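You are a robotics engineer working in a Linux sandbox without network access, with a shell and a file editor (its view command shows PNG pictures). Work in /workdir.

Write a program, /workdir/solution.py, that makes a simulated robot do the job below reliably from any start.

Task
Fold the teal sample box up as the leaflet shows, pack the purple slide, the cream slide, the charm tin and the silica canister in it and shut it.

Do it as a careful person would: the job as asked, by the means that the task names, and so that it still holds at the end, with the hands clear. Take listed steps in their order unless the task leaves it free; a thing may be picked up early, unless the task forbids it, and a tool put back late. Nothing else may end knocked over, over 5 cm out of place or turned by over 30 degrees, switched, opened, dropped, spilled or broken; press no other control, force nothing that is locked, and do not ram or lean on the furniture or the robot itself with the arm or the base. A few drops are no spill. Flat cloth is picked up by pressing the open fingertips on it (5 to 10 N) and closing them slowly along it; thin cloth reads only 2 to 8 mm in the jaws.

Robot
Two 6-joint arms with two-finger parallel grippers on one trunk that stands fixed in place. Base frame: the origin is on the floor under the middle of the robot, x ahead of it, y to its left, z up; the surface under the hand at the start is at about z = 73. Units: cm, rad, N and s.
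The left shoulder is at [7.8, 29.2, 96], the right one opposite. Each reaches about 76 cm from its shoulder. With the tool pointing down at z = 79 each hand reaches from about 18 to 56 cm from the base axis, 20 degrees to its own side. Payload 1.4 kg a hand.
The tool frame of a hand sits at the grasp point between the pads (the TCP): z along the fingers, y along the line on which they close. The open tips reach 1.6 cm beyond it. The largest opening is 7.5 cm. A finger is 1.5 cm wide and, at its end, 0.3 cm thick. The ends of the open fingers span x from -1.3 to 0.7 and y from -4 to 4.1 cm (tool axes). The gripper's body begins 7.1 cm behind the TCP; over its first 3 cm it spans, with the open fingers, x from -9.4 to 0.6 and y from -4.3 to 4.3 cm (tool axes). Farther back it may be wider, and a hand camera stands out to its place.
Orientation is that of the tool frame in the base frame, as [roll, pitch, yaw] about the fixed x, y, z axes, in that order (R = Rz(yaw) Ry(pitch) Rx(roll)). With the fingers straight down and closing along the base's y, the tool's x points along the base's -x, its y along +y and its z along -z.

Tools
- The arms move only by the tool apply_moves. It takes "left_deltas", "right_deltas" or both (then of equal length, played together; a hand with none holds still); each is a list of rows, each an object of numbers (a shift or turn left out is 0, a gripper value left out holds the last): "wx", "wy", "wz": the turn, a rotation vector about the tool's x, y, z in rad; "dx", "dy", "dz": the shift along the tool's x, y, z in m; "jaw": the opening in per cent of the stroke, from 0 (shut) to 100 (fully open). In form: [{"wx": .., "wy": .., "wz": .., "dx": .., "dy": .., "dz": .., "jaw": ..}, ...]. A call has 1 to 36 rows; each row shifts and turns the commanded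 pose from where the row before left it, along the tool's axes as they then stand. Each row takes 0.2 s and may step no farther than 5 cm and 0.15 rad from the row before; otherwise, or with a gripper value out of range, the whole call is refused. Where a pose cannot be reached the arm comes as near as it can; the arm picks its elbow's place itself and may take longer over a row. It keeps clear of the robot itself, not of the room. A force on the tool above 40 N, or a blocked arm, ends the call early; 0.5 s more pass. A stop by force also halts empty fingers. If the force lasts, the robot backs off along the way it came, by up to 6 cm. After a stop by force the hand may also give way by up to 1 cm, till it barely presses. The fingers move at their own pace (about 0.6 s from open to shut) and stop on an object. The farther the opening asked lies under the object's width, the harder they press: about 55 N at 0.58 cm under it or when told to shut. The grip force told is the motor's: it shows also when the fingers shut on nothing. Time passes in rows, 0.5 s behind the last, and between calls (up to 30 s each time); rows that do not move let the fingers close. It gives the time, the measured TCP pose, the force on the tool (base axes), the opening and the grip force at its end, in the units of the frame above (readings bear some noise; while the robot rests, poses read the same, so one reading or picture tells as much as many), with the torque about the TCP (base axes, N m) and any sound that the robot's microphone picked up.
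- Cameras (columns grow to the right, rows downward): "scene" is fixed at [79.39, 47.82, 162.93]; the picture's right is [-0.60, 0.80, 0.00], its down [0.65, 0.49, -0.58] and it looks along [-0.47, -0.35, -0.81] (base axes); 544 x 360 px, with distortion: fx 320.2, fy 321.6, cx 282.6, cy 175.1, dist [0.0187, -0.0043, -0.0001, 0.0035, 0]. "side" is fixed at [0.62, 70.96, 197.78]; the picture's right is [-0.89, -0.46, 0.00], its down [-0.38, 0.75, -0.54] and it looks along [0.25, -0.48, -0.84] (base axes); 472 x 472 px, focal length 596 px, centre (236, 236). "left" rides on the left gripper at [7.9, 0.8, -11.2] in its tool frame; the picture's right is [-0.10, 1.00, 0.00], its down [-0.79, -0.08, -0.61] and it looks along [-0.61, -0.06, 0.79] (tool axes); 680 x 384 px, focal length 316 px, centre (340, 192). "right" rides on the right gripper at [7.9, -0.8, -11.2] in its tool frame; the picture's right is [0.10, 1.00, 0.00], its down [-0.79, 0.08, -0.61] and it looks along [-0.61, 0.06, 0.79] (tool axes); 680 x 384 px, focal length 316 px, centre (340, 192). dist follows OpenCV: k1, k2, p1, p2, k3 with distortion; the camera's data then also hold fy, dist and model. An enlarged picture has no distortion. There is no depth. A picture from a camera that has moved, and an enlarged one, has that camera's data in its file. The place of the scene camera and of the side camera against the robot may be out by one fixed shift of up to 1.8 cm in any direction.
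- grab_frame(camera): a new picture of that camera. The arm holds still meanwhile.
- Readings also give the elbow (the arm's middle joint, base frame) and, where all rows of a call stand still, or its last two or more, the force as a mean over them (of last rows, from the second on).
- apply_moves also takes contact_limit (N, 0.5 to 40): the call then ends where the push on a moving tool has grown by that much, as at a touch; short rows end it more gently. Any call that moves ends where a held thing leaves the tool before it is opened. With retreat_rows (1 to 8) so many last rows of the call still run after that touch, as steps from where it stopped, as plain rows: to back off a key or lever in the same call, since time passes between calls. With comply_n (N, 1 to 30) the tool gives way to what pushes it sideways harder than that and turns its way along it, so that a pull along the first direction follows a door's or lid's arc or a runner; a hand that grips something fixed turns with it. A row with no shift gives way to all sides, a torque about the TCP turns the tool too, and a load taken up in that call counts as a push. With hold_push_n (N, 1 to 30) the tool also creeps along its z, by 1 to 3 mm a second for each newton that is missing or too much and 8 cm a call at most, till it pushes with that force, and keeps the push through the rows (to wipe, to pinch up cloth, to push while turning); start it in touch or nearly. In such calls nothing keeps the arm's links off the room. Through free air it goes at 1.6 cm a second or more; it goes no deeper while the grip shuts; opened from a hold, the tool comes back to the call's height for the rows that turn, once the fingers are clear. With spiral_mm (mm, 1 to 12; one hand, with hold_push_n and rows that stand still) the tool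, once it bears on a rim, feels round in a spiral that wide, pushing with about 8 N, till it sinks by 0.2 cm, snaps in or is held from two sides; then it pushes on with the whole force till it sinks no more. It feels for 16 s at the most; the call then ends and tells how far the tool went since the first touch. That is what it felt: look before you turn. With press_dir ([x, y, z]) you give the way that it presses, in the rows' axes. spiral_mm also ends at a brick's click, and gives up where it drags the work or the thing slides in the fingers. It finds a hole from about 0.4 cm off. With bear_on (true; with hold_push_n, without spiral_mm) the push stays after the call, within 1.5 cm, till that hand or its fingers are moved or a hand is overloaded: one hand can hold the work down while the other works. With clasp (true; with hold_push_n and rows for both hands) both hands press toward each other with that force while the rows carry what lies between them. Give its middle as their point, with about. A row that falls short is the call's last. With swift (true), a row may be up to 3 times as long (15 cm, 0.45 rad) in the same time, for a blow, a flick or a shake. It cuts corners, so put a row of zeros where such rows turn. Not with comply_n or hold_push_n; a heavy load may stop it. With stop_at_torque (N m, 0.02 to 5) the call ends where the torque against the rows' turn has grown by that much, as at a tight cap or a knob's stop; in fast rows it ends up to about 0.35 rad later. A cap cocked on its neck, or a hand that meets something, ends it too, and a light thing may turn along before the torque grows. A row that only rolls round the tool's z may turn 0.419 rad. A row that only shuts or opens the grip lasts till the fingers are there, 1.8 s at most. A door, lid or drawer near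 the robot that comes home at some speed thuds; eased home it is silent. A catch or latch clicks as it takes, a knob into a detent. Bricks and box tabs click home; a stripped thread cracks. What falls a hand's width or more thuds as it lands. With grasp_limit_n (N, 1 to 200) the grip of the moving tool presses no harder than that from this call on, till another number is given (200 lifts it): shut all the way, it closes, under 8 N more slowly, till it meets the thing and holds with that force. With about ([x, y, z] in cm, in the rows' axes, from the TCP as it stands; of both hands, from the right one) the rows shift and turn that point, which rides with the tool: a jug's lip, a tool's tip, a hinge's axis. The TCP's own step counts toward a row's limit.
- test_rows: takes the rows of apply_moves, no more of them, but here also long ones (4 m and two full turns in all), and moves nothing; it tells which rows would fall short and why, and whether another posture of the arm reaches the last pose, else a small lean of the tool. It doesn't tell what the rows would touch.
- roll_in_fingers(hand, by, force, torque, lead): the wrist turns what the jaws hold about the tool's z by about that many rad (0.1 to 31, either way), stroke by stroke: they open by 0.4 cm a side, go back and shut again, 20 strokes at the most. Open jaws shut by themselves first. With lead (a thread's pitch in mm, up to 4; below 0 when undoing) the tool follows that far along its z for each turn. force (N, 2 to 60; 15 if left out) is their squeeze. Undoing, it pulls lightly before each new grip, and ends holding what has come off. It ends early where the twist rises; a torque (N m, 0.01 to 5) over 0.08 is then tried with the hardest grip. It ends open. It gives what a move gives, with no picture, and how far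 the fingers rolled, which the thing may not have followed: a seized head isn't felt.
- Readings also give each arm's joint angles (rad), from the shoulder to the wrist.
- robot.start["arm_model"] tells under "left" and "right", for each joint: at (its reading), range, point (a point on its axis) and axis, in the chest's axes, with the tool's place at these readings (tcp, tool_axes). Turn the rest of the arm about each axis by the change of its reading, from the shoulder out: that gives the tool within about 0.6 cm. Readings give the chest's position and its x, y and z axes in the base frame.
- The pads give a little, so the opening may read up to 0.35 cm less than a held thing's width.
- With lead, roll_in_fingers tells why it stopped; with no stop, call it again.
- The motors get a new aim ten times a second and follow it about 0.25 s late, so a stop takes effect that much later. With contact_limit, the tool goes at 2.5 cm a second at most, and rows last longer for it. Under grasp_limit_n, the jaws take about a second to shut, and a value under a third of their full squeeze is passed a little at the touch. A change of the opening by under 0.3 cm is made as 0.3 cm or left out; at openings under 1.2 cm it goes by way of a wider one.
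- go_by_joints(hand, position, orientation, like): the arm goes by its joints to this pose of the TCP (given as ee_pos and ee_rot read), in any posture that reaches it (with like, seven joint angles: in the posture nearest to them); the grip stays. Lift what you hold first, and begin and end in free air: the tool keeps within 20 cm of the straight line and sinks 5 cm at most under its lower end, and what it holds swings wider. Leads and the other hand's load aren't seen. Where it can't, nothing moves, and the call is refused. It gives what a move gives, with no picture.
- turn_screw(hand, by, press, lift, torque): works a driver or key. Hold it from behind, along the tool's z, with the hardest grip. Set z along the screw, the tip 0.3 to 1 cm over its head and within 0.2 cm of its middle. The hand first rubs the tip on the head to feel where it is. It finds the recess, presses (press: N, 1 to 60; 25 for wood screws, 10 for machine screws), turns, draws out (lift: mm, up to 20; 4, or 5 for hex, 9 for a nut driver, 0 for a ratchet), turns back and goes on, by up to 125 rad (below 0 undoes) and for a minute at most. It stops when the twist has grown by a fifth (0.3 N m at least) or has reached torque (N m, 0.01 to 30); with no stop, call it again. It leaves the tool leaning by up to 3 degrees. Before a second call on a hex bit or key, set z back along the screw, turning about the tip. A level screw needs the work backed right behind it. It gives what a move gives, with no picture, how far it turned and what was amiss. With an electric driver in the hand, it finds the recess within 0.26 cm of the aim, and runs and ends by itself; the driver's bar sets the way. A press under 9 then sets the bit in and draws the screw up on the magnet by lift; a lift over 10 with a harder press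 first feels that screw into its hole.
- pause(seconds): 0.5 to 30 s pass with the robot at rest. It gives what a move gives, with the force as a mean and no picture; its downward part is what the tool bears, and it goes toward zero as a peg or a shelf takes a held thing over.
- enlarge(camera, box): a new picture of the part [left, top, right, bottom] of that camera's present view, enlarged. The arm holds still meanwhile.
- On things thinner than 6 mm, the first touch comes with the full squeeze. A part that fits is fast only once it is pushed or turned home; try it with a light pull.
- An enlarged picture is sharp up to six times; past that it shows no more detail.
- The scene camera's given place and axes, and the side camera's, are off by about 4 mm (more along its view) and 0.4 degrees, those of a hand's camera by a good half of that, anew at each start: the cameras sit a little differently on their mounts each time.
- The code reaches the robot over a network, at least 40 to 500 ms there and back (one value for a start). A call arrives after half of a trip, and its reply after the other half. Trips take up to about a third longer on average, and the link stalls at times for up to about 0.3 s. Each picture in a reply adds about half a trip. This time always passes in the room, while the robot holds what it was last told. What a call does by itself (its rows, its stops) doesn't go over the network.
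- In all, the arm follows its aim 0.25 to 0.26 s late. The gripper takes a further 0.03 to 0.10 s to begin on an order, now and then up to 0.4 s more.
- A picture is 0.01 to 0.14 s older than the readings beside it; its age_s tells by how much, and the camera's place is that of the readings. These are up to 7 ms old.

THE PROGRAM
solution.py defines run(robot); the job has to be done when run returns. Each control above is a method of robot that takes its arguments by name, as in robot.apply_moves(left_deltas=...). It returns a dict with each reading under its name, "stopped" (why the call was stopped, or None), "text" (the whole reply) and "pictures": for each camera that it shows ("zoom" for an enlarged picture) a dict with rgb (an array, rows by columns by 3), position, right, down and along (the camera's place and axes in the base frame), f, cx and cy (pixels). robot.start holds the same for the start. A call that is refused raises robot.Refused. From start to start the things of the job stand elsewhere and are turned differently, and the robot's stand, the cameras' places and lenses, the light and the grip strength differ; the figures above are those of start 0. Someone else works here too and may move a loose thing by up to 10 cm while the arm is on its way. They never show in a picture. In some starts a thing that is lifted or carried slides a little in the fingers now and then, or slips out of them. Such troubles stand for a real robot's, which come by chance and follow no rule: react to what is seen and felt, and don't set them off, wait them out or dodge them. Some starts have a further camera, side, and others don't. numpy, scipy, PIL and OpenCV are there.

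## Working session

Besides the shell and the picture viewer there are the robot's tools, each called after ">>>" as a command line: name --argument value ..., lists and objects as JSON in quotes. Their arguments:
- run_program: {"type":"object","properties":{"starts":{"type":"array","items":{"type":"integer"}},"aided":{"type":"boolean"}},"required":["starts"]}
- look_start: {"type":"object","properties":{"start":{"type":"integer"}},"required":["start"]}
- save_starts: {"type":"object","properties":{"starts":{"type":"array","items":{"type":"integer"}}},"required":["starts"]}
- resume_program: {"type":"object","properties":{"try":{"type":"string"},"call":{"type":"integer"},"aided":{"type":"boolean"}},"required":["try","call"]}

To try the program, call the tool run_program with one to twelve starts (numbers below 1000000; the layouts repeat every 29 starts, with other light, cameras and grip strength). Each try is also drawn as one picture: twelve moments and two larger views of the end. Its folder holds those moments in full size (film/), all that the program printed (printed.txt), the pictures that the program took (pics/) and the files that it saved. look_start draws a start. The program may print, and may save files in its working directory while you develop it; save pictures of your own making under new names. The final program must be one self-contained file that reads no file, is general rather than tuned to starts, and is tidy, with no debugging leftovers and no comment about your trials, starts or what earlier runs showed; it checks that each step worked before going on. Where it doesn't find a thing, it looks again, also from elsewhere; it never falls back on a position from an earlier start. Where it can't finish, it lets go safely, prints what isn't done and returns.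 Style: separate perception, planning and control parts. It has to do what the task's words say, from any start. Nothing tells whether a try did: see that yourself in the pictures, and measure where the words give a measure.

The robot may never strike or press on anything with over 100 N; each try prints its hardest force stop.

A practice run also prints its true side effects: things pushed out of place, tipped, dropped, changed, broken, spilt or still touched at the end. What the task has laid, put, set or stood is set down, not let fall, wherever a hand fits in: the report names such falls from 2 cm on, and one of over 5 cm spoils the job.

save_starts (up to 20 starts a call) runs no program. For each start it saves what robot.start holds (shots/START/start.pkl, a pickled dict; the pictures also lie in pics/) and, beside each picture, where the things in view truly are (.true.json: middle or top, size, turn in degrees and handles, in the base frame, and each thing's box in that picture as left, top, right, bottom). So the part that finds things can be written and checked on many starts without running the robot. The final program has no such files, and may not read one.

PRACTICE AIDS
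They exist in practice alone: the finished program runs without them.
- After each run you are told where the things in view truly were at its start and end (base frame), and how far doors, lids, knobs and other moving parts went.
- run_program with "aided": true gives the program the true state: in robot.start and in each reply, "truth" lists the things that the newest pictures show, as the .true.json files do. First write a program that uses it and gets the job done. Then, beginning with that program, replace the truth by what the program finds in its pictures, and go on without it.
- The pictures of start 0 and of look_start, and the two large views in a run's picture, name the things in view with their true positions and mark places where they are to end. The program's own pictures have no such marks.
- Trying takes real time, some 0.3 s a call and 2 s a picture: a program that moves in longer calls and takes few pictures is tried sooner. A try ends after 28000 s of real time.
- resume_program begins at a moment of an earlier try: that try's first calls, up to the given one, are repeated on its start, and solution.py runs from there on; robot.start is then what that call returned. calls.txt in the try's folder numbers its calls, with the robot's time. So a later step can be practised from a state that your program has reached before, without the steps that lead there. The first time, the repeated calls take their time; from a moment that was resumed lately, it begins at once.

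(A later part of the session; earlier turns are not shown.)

```bash
cd /workdir && ls -la . src dev && wc -l src/*.py dev/*.py
```

```text
.:
total 112
drwxr-xr-x 10 agent agent  4096 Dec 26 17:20 .
drwxr-xr-x 22 root  root   4096 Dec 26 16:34 ..
drwxr-xr-x  2 agent agent  4096 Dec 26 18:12 __pycache__
drwxr-xr-x  2 agent agent  4096 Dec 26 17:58 dev
-rwxr-xr-x  1 agent agent   115 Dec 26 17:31 mk.sh
drwxr-xr-x  2 agent agent  4096 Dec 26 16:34 pics
drwxr-xr-x 40 agent agent  4096 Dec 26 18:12 runs
drwxr-xr-x 42 agent agent  4096 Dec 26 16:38 shots
-rw-r--r--  1 agent agent 62899 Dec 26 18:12 solution.py
drwxr-xr-x  2 agent agent  4096 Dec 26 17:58 src
drwxr-xr-x  3 agent agent  4096 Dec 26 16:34 start0
drwxr-xr-x  2 agent agent  4096 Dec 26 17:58 tmp

dev:
total 92
drwxr-xr-x  2 agent agent 4096 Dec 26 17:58 .
drwxr-xr-x 10 agent agent 4096 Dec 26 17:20 ..
-rw-r--r--  1 agent agent  553 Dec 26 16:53 all.py
-rw-r--r--  1 agent agent 4708 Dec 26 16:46 base.py
-rw-r--r--  1 agent agent 6718 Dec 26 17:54 dbg.py
-rw-r--r--  1 agent agent 1988 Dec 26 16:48 kin.py
-rw-r--r--  1 agent agent  696 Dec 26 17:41 lg.py
-rw-r--r--  1 agent agent 1993 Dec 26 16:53 model.py
-rw-r--r--  1 agent agent  704 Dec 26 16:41 mont.py
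-rw-r--r--  1 agent agent 7344 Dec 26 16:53 see.py
-rw-r--r--  1 agent agent 1965 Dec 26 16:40 x0.py
-rw-r--r--  1 agent agent 1005 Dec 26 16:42 x1.py
-rw-r--r--  1 agent agent 1893 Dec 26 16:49 x2.py
-rw-r--r--  1 agent agent  964 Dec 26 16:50 x3.py
-rw-r--r--  1 agent agent  962 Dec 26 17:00 x4.py
-rw-r--r--  1 agent agent 1840 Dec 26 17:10 x5.py
-rw-r--r--  1 agent agent  909 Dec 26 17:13 x6.py
-rw-r--r--  1 agent agent 1446 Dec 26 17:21 x7.py
-rw-r--r--  1 agent agent 1351 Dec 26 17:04 xp.py
-rw-r--r--  1 agent agent 1000 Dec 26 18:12 y1.py

src:
total 76
drwxr-xr-x  2 agent agent  4096 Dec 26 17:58 .
drwxr-xr-x 10 agent agent  4096 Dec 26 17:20 ..
-rw-r--r--  1 agent agent 13209 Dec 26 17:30 a_geometry.py
-rw-r--r--  1 agent agent 13750 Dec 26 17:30 b_perception.py
-rw-r--r--  1 agent agent 17937 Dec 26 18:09 c_planning.py
-rw-r--r--  1 agent agent  6002 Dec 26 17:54 d_control.py
-rw-r--r--  1 agent agent  4283 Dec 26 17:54 e_task.py
  341 src/a_geometry.py
  280 src/b_perception.py
  359 src/c_planning.py
  124 src/d_control.py
   91 src/e_task.py
    8 dev/all.py
   83 dev/base.py
  102 dev/dbg.py
   37 dev/kin.py
   15 dev/lg.py
   30 dev/model.py
   14 dev/mont.py
  115 dev/see.py
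   41 dev/x0.py
   17 dev/x1.py
   34 dev/x2.py
   18 dev/x3.py
   15 dev/x4.py
   27 dev/x5.py
   17 dev/x6.py
   22 dev/x7.py
   19 dev/xp.py
   15 dev/y1.py
 1824 total
```

```bash
cd /workdir && cat src/a_geometry.py src/c_planning.py
```

```text
"""Folds the teal sample box, packs the four samples into it and shuts it.

Parts: geometry (frames, the box, the arms), perception, planning, control and the task itself.
Lengths are in cm, forces in N; angles are in degrees except for joint angles and rotation vectors.
"""
import itertools
import math
from dataclasses import dataclass, replace

import cv2
import numpy as np
from scipy.spatial.transform import Rotation

HANDS = ("left", "right")
TABLE = 73.0
EX, EY, EZ = np.eye(3)


class Unfinished(Exception):
    """A step could not be brought to its end."""


def other(hand):
    return HANDS[1 - HANDS.index(hand)]


# ======================================================================================================
# Geometry: frames
# ======================================================================================================

def unit(v):
    v = np.asarray(v, float)
    return v / np.linalg.norm(v, axis=-1, keepdims=True)


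def sin(degrees):
    return np.sin(np.radians(degrees))


def cos(degrees):
    return np.cos(np.radians(degrees))


def wrapped(degrees):
    return (degrees + 180) % 360 - 180


def turned(vector):
    """Rotation matrix of a rotation vector."""
    return cv2.Rodrigues(np.array(vector, float))[0]


def turn_vector(R):
    return Rotation.from_matrix(R).as_rotvec()


def rotation(axis, degrees):
    return turned(unit(axis) * math.radians(degrees))


def pose(position=(0, 0, 0), R=np.eye(3)):
    T = np.eye(4)
    T[:3, :3], T[:3, 3] = R, position
    return T


def inverse(T):
    return pose(-T[:3, :3].T @ T[:3, 3], T[:3, :3].T)


def moved(T, points):
    return np.asarray(points, float) @ T[:3, :3].T + T[:3, 3]


def swung(point, axis, degrees):
    """The motion that turns things about a line."""
    R = rotation(axis, degrees)
    return pose(point - R @ point, R)


def shifted(T, by):
    return pose(T[:3, 3] + by, T[:3, :3])


def between(A, B, share):
    turn = turn_vector(A[:3, :3].T @ B[:3, :3])
    return pose(A[:3, 3] + (B[:3, 3] - A[:3, 3]) * share, A[:3, :3] @ turned(turn * share))


def gap(A, B):
    """Distance and angle (rad) between two poses."""
    return np.linalg.norm(B[:3, 3] - A[:3, 3]), np.linalg.norm(turn_vector(A[:3, :3].T @ B[:3, :3]))


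def flat_pose(x, y, yaw):
    return pose((x, y, TABLE), rotation(EZ, yaw))


def heading(v):
    return math.degrees(math.atan2(v[1], v[0]))


def toward(degrees):
    return np.array([cos(degrees), sin(degrees), 0.0])


def tool_axes(z, x):
    """Orientation with the fingers along z and the camera's side as near to x as can be."""
    z = unit(z)
    x = unit(x - z * (z @ x))
    return np.stack([x, np.cross(z, x), z], 1)


def tool_pose(point, R, at):
    """Pose of the tool whose own point `at` lies on `point`."""
    return pose(point - R @ at, R)


# ======================================================================================================
# Geometry: the box. Its frame lies under the middle of the base, x along the front wall, y to the lid.
# ======================================================================================================

CARD = 0.25
WALL = 5.9
HALF_LENGTH, HALF_WIDTH = 10.65, 7.65


@dataclass
class Panel:
    """A panel of the flat blank; it folds up about `axis` through `hinge`, which lie on its parent."""
    parent: str
    hinge: tuple
    axis: tuple
    outline: np.ndarray


def blank_panels():
    def symmetric(*half):
        return np.array([*half, *((-x, y) for x, y in reversed(half))])

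    def mirrored(points, sx, sy=1):
        return (np.array(points) * (sx, sy))[::sx * sy]

    panels = {
        "base": Panel("", (0, 0), (0, 0), symmetric((10.65, -7.65), (10.65, 7.65))),
        "front": Panel("base", (0, -7.65), (-1, 0), symmetric((10.75, -13.575), (10.75, -8.2), (10.65, -7.65))),
        "top": Panel("front", (0, -13.575), (-1, 0), symmetric((10.38, -14.225), (10.38, -13.575))),
        "inner": Panel("top", (0, -14.225), (-1, 0), symmetric(
            (4.15, -19.83), (4.35, -20.1), (7.35, -20.1), (7.55, -19.83), (10.08, -19.83), (10.38, -14.225))),
        "back": Panel("base", (0, 7.65), (1, 0), symmetric((10.65, 7.65), (10.65, 13.575))),
        "lid": Panel("back", (0, 13.575), (1, 0), symmetric((10.21, 13.575), (10.21, 27.87))),
        "flap": Panel("lid", (0, 27.87), (1, 0), symmetric((9.7, 27.87), (8.45, 32.87))),
    }
    side = [(10.65, -7.33), (16.56, -7.33), (16.56, 7.33), (10.65, 7.33)]
    ear = [(10.93, 7.33), (16.38, 7.33), (16.38, 11.3), (15.38, 13.27), (10.93, 13.27)]
    wing = [(10.21, 14.25), (11.2, 14.45), (12.2, 15.1), (13.2, 16.25), (14.2, 17.8), (15.22, 19.8),
            (15.22, 25.2), (10.21, 27.2)]
    for s, sign in ((1, "+"), (-1, "-")):
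        panels["side" + sign] = Panel("base", (10.65 * s, 0), (0, -s), mirrored(side, s))
        panels["front ear" + sign] = Panel("side" + sign, (13.65 * s, -7.33), (-1, 0), mirrored(ear, s, -1))
        panels["back ear" + sign] = Panel("side" + sign, (13.65 * s, 7.33), (1, 0), mirrored(ear, s))
        panels["wing" + sign] = Panel("lid", (10.21 * s, 22.0), (0, -s), mirrored(wing, s))
    return panels


PANELS = blank_panels()
CREASES = [name for name in PANELS if name != "base"]


def creases_under(name):
    """The creases that move a panel, its own first."""
    return [] if name == "base" else [name] + creases_under(PANELS[name].parent)


def edge_samples(outline, step):
    """Points along a polygon, and the direction of the edge at each."""
    points, directions = [], []
    for a, b in zip(outline, np.roll(outline, -1, 0)):
        count = int(np.linalg.norm(b - a) / step)
        points += [a + (b - a) * (i + 0.5) / count for i in range(count)]
        directions += [unit(b - a)] * count
    return np.array(points), np.array(directions)


def surface_samples(outline):
    low, high = outline.min(0), outline.max(0)
    grid = itertools.product(np.arange(low[0] + 1, high[0], 1.8), np.arange(low[1] + 1, high[1], 1.8))
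    contour = outline.astype(np.float32)
    inside = [p for p in grid if cv2.pointPolygonTest(contour, p, False) > 0]
    return np.vstack([outline, edge_samples(outline, 0.8)[0], np.reshape(inside, (-1, 2))])


def lifted(points, z):
    return np.c_[points, np.full(len(points), z)]


SURFACES = {name: lifted(surface_samples(panel.outline), CARD / 2) for name, panel in PANELS.items()}


class Box:
    """The box at one moment: where it lies and how far each crease is folded."""

    def __init__(self, place, angles=None):
        self.place = place
        self.angles = {name: 0.0 for name in CREASES} | (angles or {})
        self.frames = {"base": place}
        for name in CREASES:
            panel = PANELS[name]
            fold = swung(np.array([*panel.hinge, CARD / 2]), (*panel.axis, 0), self.angles[name])
            self.frames[name] = self.frames[panel.parent] @ fold

    def folded(self, angles):
        return Box(self.place, self.angles | angles)

    def point(self, x, y, z=0.0, on="base"):
        return moved(self.frames[on], (x, y, z))

    def direction(self, v, on="base"):
        return self.frames[on][:3, :3] @ v

    def crease(self, name):
        """A point on a crease and its axis."""
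        panel = PANELS[name]
        return self.point(*panel.hinge, CARD / 2, panel.parent), self.direction((*panel.axis, 0), panel.parent)

    def fold_axes(self, name):
        """A point on a crease, its axis, the way the unfolded panel points, and the parent's inner normal."""
        point, axis = self.crease(name)
        up = self.direction(EZ, PANELS[name].parent)
        return point, axis, np.cross(up, axis), up

    def cloud(self, without=()):
        return np.vstack([moved(self.frames[name], SURFACES[name]) for name in PANELS if name not in without])


# ======================================================================================================
# Geometry: the arms
# ======================================================================================================

FINGER_TIP = 1.6
FULL_OPENING = 7.5
MOTOR_GIVE = 1 / np.array([80, 80, 80, 10, 10, 10])  # rad per N m, seen in the readings
LINK_GIVE = np.radians([0, 0.05, 0.1, 0.6, 0.6, 0.3])  # rad per N m, hidden from the readings


def about(axis, angles):
    """Rotation matrices about the x, y or z axis (0, 1, 2) for an array of angles (rad)."""
    R = np.zeros(np.shape(angles) + (3, 3))
    i, j = (axis + 1) % 3, (axis + 2) % 3
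    R[..., axis, axis] = 1
    R[..., i, i] = R[..., j, j] = np.cos(angles)
    R[..., j, i] = np.sin(angles)
    R[..., i, j] = -np.sin(angles)
    return R


class Kinematics:
    """An arm in closed form: a swivel, three pitch joints in one plane, a wrist yaw and a roll.

    Joint values count from the stretched, level arm. All methods take arrays of joints or poses too.
    """

    def __init__(self, start, hand):
        model = start["arm_model"][hand]
        used = [i for i, (low, high) in enumerate(model["range"]) if high > low]
        chest = pose(start["chest position"], np.array(start["chest axes"]).T)
        points = moved(chest, np.array(model["point"])[used])
        axes = unit(np.array(model["axis"])[used] @ chest[:3, :3].T)
        tool = chest @ pose(model["tcp"], Rotation.from_matrix(np.array(model["tool_axes"]).T).as_matrix())

        wrist = points[5] + axes[5] * ((points[4] - points[5]) @ axes[5])
        self.foot = points[0] * (1, 1, 0)
        swivel = math.radians(heading(wrist - self.foot))
        plane = (np.array([*points[1:4], wrist]) - self.foot) @ about(2, swivel)
        self.shoulder = plane[0] * (1, 0, 1)
        links = np.diff(plane, axis=0)
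        self.lengths = np.hypot(links[:, 0], links[:, 2])
        pitches = np.arctan2(-links[:, 2], links[:, 0])
        R = about(2, swivel) @ about(1, pitches[2])
        fingers = tool[:3, 2] @ R
        yaw = math.atan2(fingers[1], fingers[0])
        self.flange = inverse(pose(wrist, R @ about(2, yaw))) @ tool

        joints = np.array([swivel, *np.diff(pitches, prepend=0), yaw, 0])
        signs = np.sign((self.chain(joints)[2] * axes).sum(1))
        travel = np.array(model["range"])[used] - np.array(model["at"])[used, None]
        self.low, self.high = np.sort(joints[:, None] + signs[:, None] * travel, axis=1).T

    def chain(self, q):
        """The tool's pose, a point on each joint's axis, and the axes."""
        swivel = about(2, q[..., 0])
        points = [self.foot + 0 * swivel[..., 0], self.foot + swivel @ self.shoulder]
        for length, pitch in zip(self.lengths, np.moveaxis(np.cumsum(q[..., 1:4], -1), -1, 0)):
            link = swivel @ about(1, pitch)
            points.append(points[-1] + length * link[..., 0])
        T = np.zeros(q.shape[:-1] + (4, 4))
        T[..., :3, :3] = link @ about(2, q[..., 4]) @ about(0, q[..., 5])
        T[..., :3, 3], T[..., 3, 3] = points[-1], 1
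        axes = [swivel[..., 2], *[swivel[..., 1]] * 3, link[..., 2], T[..., :3, 0]]
        return T @ self.flange, np.stack(points + points[-1:], -2), np.stack(axes, -2)

    def tool(self, q):
        return self.chain(q)[0]

    def solve(self, T):
        """Joints for a pose, and the margin (rad) to the nearest limit: below zero it is out of reach."""
        T = T @ inverse(self.flange)
        wrist = T[..., :3, 3] - self.foot
        swivel = np.arctan2(wrist[..., 1], wrist[..., 0])
        R = about(2, -swivel) @ T[..., :3, :3]
        pitch = np.arctan2(-R[..., 2, 0], R[..., 0, 0])
        yaw = np.arcsin(np.clip(R[..., 1, 0], -1, 1))
        rest = about(2, -yaw) @ about(1, -pitch) @ R
        roll = np.arctan2(rest[..., 2, 1], rest[..., 1, 1])
        upper, fore, hand = self.lengths
        out = np.hypot(wrist[..., 0], wrist[..., 1]) - self.shoulder[0] - hand * np.cos(pitch)
        up = wrist[..., 2] - self.shoulder[2] + hand * np.sin(pitch)
        span = np.hypot(out, up)
        elbow = np.arccos(np.clip((span ** 2 - upper ** 2 - fore ** 2) / (2 * upper * fore), -1, 1))
        shoulder = np.arctan2(-up, out) - np.arctan2(fore * np.sin(elbow), upper + fore * np.cos(elbow))
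        q = np.stack([swivel, shoulder, elbow, pitch - shoulder - elbow, yaw, roll], -1)
        middle = (self.low + self.high) / 2
        q = (q - middle + np.pi) % (2 * np.pi) - np.pi + middle
        margin = np.minimum(q - self.low, self.high - q).min(-1)
        return q, np.minimum(margin, (upper + fore - 0.5 - span) / 8)

    def jacobian(self, q, point):
        """Motion of a point that rides on the tool (3 rows) and turn of the tool (3 rows), per joint."""
        _, points, axes = self.chain(q)
        return np.vstack([np.cross(axes, point - points).T, axes.T])

    def torques(self, q, at, force):
        """Joint torques (N m) of a force at a point given in the tool's frame."""
        T, points, axes = self.chain(q)
        point = (T[..., :3, :3] @ np.asarray(at, float)[..., None])[..., 0] + T[..., :3, 3]
        moments = np.cross(point[..., None, :] - points, np.asarray(force, float)[..., None, :])
        return (moments * axes).sum(-1) / 100

    def sag(self, q):
        """How far the gripper's weight bends the links."""
        return LINK_GIVE * self.torques(q, (-4.4, 0, -10), -9 * EZ)


# ======================================================================================================
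# Planning: strokes of a hand, and how well they fit
# ======================================================================================================

MOST_LAG = 0.3  # rad; an arm that lags much more than this counts as blocked
FULL_GRIP = 200


@dataclass
class Aim:
    """A waypoint: the tool's true pose, and the force that it is to exert there with its point `at`."""
    pose: np.ndarray
    opening: float
    box: Box = None  # the shape of the box by then
    push: np.ndarray = (0, 0, 0)
    at: np.ndarray = (0, 0, FINGER_TIP)
    pace: float = 1.0  # cm a row on the way there
    wait: int = 0  # still rows once there
    grip: float = FULL_GRIP
    feel: bool = False  # whether to check there if the push was right


@dataclass
class Stroke:
    """The waypoints of one hand from free air to free air; its fingers may touch the named panels."""
    hand: str
    aims: list
    touches: tuple = ()
    merit: float = 0.0
    joints: np.ndarray = None


def commanded_joints(belief, hand, aims):
    """The joint commands that bring the soft, miscalibrated arm to the aims, and their least margin."""
    arm = belief.arms[hand]
    joints, margin = arm.solve(np.array([aim.pose for aim in aims]))
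    give = arm.torques(joints, [aim.at for aim in aims], [aim.push for aim in aims]) * (MOTOR_GIVE + LINK_GIVE)
    lag = np.linalg.norm((arm.chain(joints)[2] * give[..., None]).sum(1), axis=1, keepdims=True)
    joints = joints - belief.joint_errors(hand, joints - belief[hand, "offset"]) + give / np.maximum(1, lag / MOST_LAG)
    if margin.min() < 0:
        return joints, margin.min()
    if abs(np.diff(joints, axis=0)).max(initial=0) > 1.6:
        return joints, -1
< truncated lines 387-411 >
...uct(np.linspace(0.6, -9.4, 4), np.linspace(-4.5, 4.5, 4), np.linspace(-7.1, -19, 5))
    camera = itertools.product((3, 6, 8.5, 10.5), (-2.4, 0, 2.4), (-10.4, -13, -15.6))
    return moved(aim.pose, [*fingers, *body, *camera])


def hand_room(stroke, points):
    """Least room between a hand along its stroke and some points."""
    local = [(moved(inverse(aim.pose), points), aim.opening) for aim in stroke.aims]
    return min(min(finger_distance(p, opening).min(), body_distance(p).min()) for p, opening in local)


def clearance(stroke, obstacles):
    """Least room (cm) between the hand and all that it is not to touch."""
    room = 9.0
    for aim in stroke.aims:
        to_tool = inverse(aim.pose)
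        others = moved(to_tool, np.vstack([aim.box.cloud(without=stroke.touches), obstacles]))
        everything = np.vstack([others, moved(to_tool, aim.box.cloud())])
        room = min(room, finger_distance(others, aim.opening).min() + 0.8, body_distance(everything).min() - 0.3,
                   moved(aim.pose, BODY_CORNERS)[:, 2].min() - TABLE - 0.5)
    return room


LINK_RADII = np.repeat([6.4, 6.4, 3.5], 5)


def link_points(arm, joints):
    """Points along the forearm, the wrist and the hand."""
    _, points, axes = arm.chain(joints)
    ends = np.concatenate([points[:, 2:5], points[:, 4:5] + 14 * axes[:, 5:]], 1)
    shares = np.linspace(0, 1, 5)[:, None]
    return (ends[:, :3, None] + np.diff(ends, axis=1)[:, :, None] * shares).reshape(len(joints), -1, 3)


def trunk_room(arm, joints):
    points = link_points(arm, joints)
    return (np.hypot(np.maximum(points[..., 0] - 18, 0), np.maximum(points[..., 2] - 87, 0)) - LINK_RADII * 0.8).min()


def arm_room(belief, first, second):
    a, b = (link_points(belief.arms[stroke.hand], stroke.joints).reshape(-1, len(LINK_RADII), 1, 3)
            for stroke in (first, second))
    distances = np.linalg.norm(a[:, None] - b.swapaxes(1, 2), axis=-1)
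    return (distances - LINK_RADII - LINK_RADII[:, None]).min()


def comfort(room, enough):
    """Zero where there is room enough, falling to -1 where there is none."""
    return -max(0.0, 1 - room / enough) ** 2


def ranked(belief, strokes, obstacles, keep=40):
    """The strokes that can be made, best first."""
    reachable = []
    for stroke in strokes:
        stroke.joints, margin = commanded_joints(belief, stroke.hand, stroke.aims)
        if margin > 0.03:
            stroke.merit += comfort(margin, 0.2) + comfort(trunk_room(belief.arms[stroke.hand], stroke.joints), 3)
            reachable.append(stroke)
    clear = []
    for stroke in sorted(reachable, key=lambda stroke: -stroke.merit):
        room = clearance(stroke, obstacles)
        if room > 0:
            stroke.merit += comfort(room, 1.5)
            clear.append(stroke)
        if len(clear) == keep:
            break
    return sorted(clear, key=lambda stroke: -stroke.merit)


# ======================================================================================================
# Planning: the ways to fold
# ======================================================================================================

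FOLDING_MOMENT = 0.55  # N cm for each cm of a crease's length


def panel_width(name):
    """How far the free edge lies from the crease, across the panel's middle."""
    panel = PANELS[name]
    reaches = (panel.outline - panel.hinge) @ np.array([-panel.axis[1], panel.axis[0]])
    return reaches[0 if name == "inner" else reaches.argmax()]


def lowest_corner(R):
    """The tool's x of that corner of a fingertip which hangs lowest."""
    return 0.3 if R[2, 0] < 0 else -1.2


def leaning(up, out, axis, lean, flip):
    """Fingers down, closing across the crease, and leaning along it."""
    return rotation(out, lean) @ tool_axes(-up, flip * axis)


def lifting_strokes(box, name, places):
    """Raises a flat panel a little: one finger presses beside the crease, the other grips the free edge.

    The first pinch has only the card's thickness to hold on to; the second gets under the raised edge.
    """
    point, axis, out, up = box.fold_axes(name)
    span = panel_width(name) + 1.0
    wide = span + 0.6
    for hand, along, lean, flip, swing in itertools.product(HANDS, places, (-28, -15, 15, 28), (1, -1), (35, 30)):
        R = leaning(up, out, axis, lean, flip)
        outer = np.sign(R[:, 1] @ out)
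        foot = point + along * axis - 1.0 * out + CARD / 2 * up

        def aim(width, angle, opening, height=0.0, press=0, share=0.0, **more):
            tip = np.array([lowest_corner(R), -outer * width / 2, FINGER_TIP])
            return Aim(tool_pose(foot + height * up, rotation(axis, angle) @ R, tip), opening,
                       box.folded({name: max(angle, 0)}), -press * up, tip + outer * share * width * EY, **more)

        def pinch(press, grip, angle, wait):
            held = dict(press=press, grip=grip)
            return [aim(wide, -2, wide, height=0.3, pace=1.5), aim(wide, -2, wide, press=press / 2, share=0.5),
                    aim(wide, -2, wide, press=press, share=0.2, wait=1, pace=1.5),
                    aim(span, -2, 0, share=0.2, wait=7, **held), aim(span, 5, 0, **held),
                    aim(span, angle / 2, 0, **held), aim(span, angle, 0, wait=wait, **held),
                    aim(wide - 0.5, angle, wide, press=press / 3, wait=1, pace=2.5),
                    aim(wide, angle - 4, wide, height=1, pace=2), aim(wide, 10, wide, height=1.5, pace=2.5)]

        aims = [aim(wide, 0, wide, height=4), *pinch(19, 8, 22, 8), *pinch(14, 5, swing, 20),
                aim(wide, 5, wide, height=5, pace=2.5)]
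        yield Stroke(hand, aims, touched_with(name), merit=(swing - 35) / 20 - abs(lean) / 200)


def touched_with(name):
    return (*creases_under(name), "base", *children(name))


def children(name):
    return [child for child in CREASES if name in creases_under(child)[1:]]


def rest_angle(folded_to):
    """Where a crease springs back to from this angle."""
    return 0.56 * folded_to


def crease_moment(name, angle, rest):
    """What it takes (N cm) to bend a crease to this angle from where it rests."""
    panel = PANELS[name]
    springy = max(15, 0.75 * rest)
    return FOLDING_MOMENT * np.ptp(panel.outline @ panel.axis) * np.clip((angle - rest) / springy, 0, 1)


def sweeping_strokes(box, name, places, end, outermost=None, depth=1.6, tilts=(20, 10, 0)):
    """Folds a raised panel over with the pad of the trailing finger, and eases it back.

    Where more panels follow, the pad slides under the outermost one like a ramp, so that they do not buckle.
    """
    point, axis, out, up = box.fold_axes(name)
    outermost = outermost or name
    edge = box.crease(outermost)[0] + panel_width(outermost) * np.cross(box.direction(EZ, outermost), axis) - point
    width, first = math.hypot(edge @ out, edge @ up), math.degrees(math.atan2(edge @ up, edge @ out))
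    for hand, along, tilt, lean, flip in itertools.product(HANDS, places, tilts, (-30, -15, 0, 15, 30), (1, -1)):
        R = rotation(axis, -tilt) @ leaning(up, out, axis, lean, flip)
        tip = np.array([lowest_corner(R), np.sign(R[:, 1] @ out) * FULL_OPENING / 2, FINGER_TIP])
        down = -up * cos(tilt) - out * sin(tilt)

        def aim(angle, rest, aside=np.zeros(3), **more):
            radial, normal = out * cos(angle) + up * sin(angle), up * cos(angle) - out * sin(angle)
            if angle < 90 - tilt:
                offset, lever = (width - 0.2) * radial + min(depth, (width * sin(angle) - 0.1) / cos(tilt)) * down, width
            else:
                offset, lever = (width - depth) * radial - CARD / 2 * normal, width - depth
            push = normal * crease_moment(name, angle, rest) / lever - 1.5 * up * (width * sin(angle) < 1.2)
            return Aim(tool_pose(point + along * axis + offset + aside, R, tip), FULL_OPENING,
                       box.folded({name: angle}), push, tip, **more)

        rest = rest_angle(end)
        ready = aim(first, first, 1.4 * out)
        aims = [raised(ready, 5), ready]
        aims += [aim(angle, first, pace=0.7, feel=angle > 60) for angle in first + (end - first) * np.linspace(0, 1, 11) ** 1.3]
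        aims += [aim(end, first, feel=True, wait=2)]
        aims += [aim(angle, rest) for angle in np.linspace(end, rest - 14, 6)[1:]]
        aims += [aim(rest - 14, rest, -(depth + 0.5) * down, pace=2)]
        aims += [raised(aims[-1], 3)]
        yield Stroke(hand, aims, touched_with(name), merit=(tilt - tilts[0]) / 60 - abs(lean) / 300)


SHUT_FINGERS = np.array([(x, side * (0.3 + 0.32 * back), FINGER_TIP - back) for back in np.arange(0, 7, 0.25)
                         for x in np.linspace(0.5, -1.3 - 0.93 * back, 4) for side in (1, -1)])
TIP = np.array([0, 0, FINGER_TIP])


def touching(box, name, R, spot, rest, off=0.0, **more):
    """The aim at which the shut fingers, their tip over a spot (x, y) of a panel, meet its outer face."""
    frame, panel = box.frames[name], PANELS[name]
    local = (SHUT_FINGERS - TIP) @ R.T @ frame[:3, :3] + (*spot, 0)
    over = ((local[:, :2] > panel.outline.min(0)) & (local[:, :2] < panel.outline.max(0))).all(1)
    first = np.argmax(np.where(over, local[:, 2], -9))
    lever = np.cross(local[first] - (*panel.hinge, 0), EZ) @ (*panel.axis, 0)
    push = frame[:3, 2] * crease_moment(name, box.angles[name], rest) / max(lever, 2)
    tip = moved(frame, (*spot, -local[first, 2] - off))
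    return Aim(tool_pose(tip, R, TIP), 0, box, push, SHUT_FINGERS[first], **more)


def raised(aim, by, **changes):
    return replace(aim, **dict(pose=shifted(aim.pose, by * EZ), push=np.zeros(3), wait=0, pace=2, feel=False) | changes)


def ear_strokes(box, name, end):
    """Carries an ear round its upright crease, then stands its side wall up again.

    The fingers meet the ear low and far out: a push high up would tip the wall in and jam the ear on the floor.
    """
    side, first = PANELS[name].parent, box.angles[name]
    box = box.folded({side: 84})
    point, axis, out, inward = box.fold_axes(name)
    sx, sy = np.sign(PANELS[name].hinge)
    for hand, lean, overhang, facing in itertools.product(HANDS, (18, 27, 36), (-15, -5, 5, 15, 25), (50, 75, 100, 125)):
        fingers = -EZ - out * math.tan(math.radians(lean)) - inward * (1, 1, 0) * math.tan(math.radians(overhang))
        R = tool_axes(fingers, rotation(axis, facing) @ inward)

        def on_ear(angle, rest, **more):
            height, radius = (np.interp(angle, (40, 100), ends) for ends in ((1.7, 3.0), (4.5, 4.2)))
            spot = sx * (HALF_LENGTH + height), sy * (7.33 + radius)
            return touching(box.folded({name: angle}), name, R, spot, rest, **more)

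        def on_side(angle, **more):
            return touching(box.folded({side: angle, name: rest}), side, R, (sx * 14.8, sy * 4.5), 80, **more)

        rest = rest_angle(end)
        ready = on_ear(first, first, off=1.8)
        aims = [raised(ready, 6), ready]
        aims += [on_ear(angle, first, pace=0.7, feel=angle > 60) for angle in np.linspace(first, end, 9)]
        aims += [on_ear(end, first, feel=True, wait=2)]
        aims += [on_ear(angle, rest) for angle in np.linspace(end, rest - 25, 5)[1:]]
        ready = on_side(66, off=0.7)
        aims += [raised(aims[-1], 4.5), raised(ready, 3.2), ready, on_side(88, pace=0.7, wait=1), on_side(72, off=0.5)]
        aims += [raised(aims[-1], 4)]
        contact = moved(inverse(aims[3].box.frames[name]) @ aims[3].pose, aims[3].at)
        tipping = (abs(contact[0]) - HALF_LENGTH) / (abs(contact[1]) - 7.33)
        yield Stroke(hand, aims, (side, *children(side)), merit=-2 * max(0, tipping - 0.4) - abs(facing - 75) / 200 - abs(overhang + 5) / 150)


FRONT = ("front", "top", "inner")


def rolling_strokes(box, places):
    """Raises the front wall, rolls the inner wall over the ears and pinches both till the tabs are home."""
    point, axis, out, up = box.fold_axes("front")
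    first = np.array([box.angles[name] for name in FRONT])
    free_edge, inset = -14.225 - panel_width("inner"), 1.5
    for hand, along, lean, flip in itertools.product(HANDS, places, (-15, 0, 15), (1, -1)):
        upright = leaning(up, out, axis, lean, flip)
        leading = -np.sign(upright[:, 1] @ out)

        def aim(angles, tilt, push=0.0, pull=0.0, opening=None, aside=np.zeros(3), **more):
            """The leading finger meets the inner wall near its free edge; the other backs the front wall."""
            shape = box.folded(dict(zip(FRONT, angles)))
            R, slope = rotation(axis, -tilt) @ upright, sum(angles)
            target = shape.point(-along, free_edge + inset, 0, "inner")
            if slope < 108 - tilt:
                edge = shape.point(-along, free_edge + 0.2, 0, "inner")
                down = -up * cos(tilt - 18) - out * sin(tilt - 18)
                target = edge + down * min(inset, (edge[2] - TABLE - 0.3) / cos(tilt - 18))
            if opening is None:
                opening = (shape.point(0, -13, 0, "front") - target) @ out / cos(tilt)
            at = np.array([lowest_corner(R), leading * (opening / 2 + 0.3 * (slope < 180 - tilt)), FINGER_TIP])
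            force = push * shape.direction(EZ, "inner") * (1 if slope < 185 else EZ) - pull * out
            return Aim(tool_pose(target + aside, R, at), opening, shape, force, at, **more)

        ready = aim(first, 42, opening=0, aside=2 * out)
        aims = [raised(ready, 4), ready]
        aims += [aim((front, first[1] + 6 * share, first[2] + 6 * share), 42, 1.2 * share, opening=0)
                 for front, share in zip(np.linspace(first[0], 93, 5), np.linspace(0, 1, 5))]
        aims += [aim((93, 22, 12), 35, 2.5, 0.5, 0), aim((93, 38, 13), 28, 2.5, 0.5, 2),
                 aim((93, 54, 13), 20, 2.6, 0.7, 5), aim((93, 70, 13), 14, 2.8, 1, 6.2)]
        aims += [aim((93, top, inner), tilt, 3.2, 2, pace=0.6)
                 for top, inner, tilt in ((85, 13, 10), (92, 20, 6), (92, 32, 3), (92, 44, 0), (92, 56, 0), (92, 68, 0),
                                          (91, 80, 0))]
        last = aim((91, 90, 89), 0, pull=1)
        aims += [replace(last, opening=0, grip=25, wait=8), replace(last, opening=2.5, push=np.zeros(3), wait=3)]
        aims += [raised(aims[-1], 7)]
        yield Stroke(hand, aims, (*FRONT, "base"), merit=-abs(lean) / 100 - abs(along) / 30)


def holding_strokes(box, hand, spots, press=20):
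    """Pins the box down with both fingertips."""
    for (x, y), bearing, lean, flip in itertools.product(spots, range(0, 360, 30), (15, 30), (1, -1)):
        R = tool_axes(-EZ * cos(lean) - toward(bearing) * sin(lean), flip * toward(bearing))
        tip = np.array([lowest_corner(R), 0, FINGER_TIP])

        def aim(height, press=0, **more):
            return Aim(tool_pose(box.point(x, y, CARD + height), R, tip), 6, box, -press * EZ, tip, **more)

        yield Stroke(hand, [aim(8), aim(0.8, pace=2), aim(0, press / 3, pace=0.6), aim(0, press, wait=1)],
                     ("base", "front", "back", "lid"))
```

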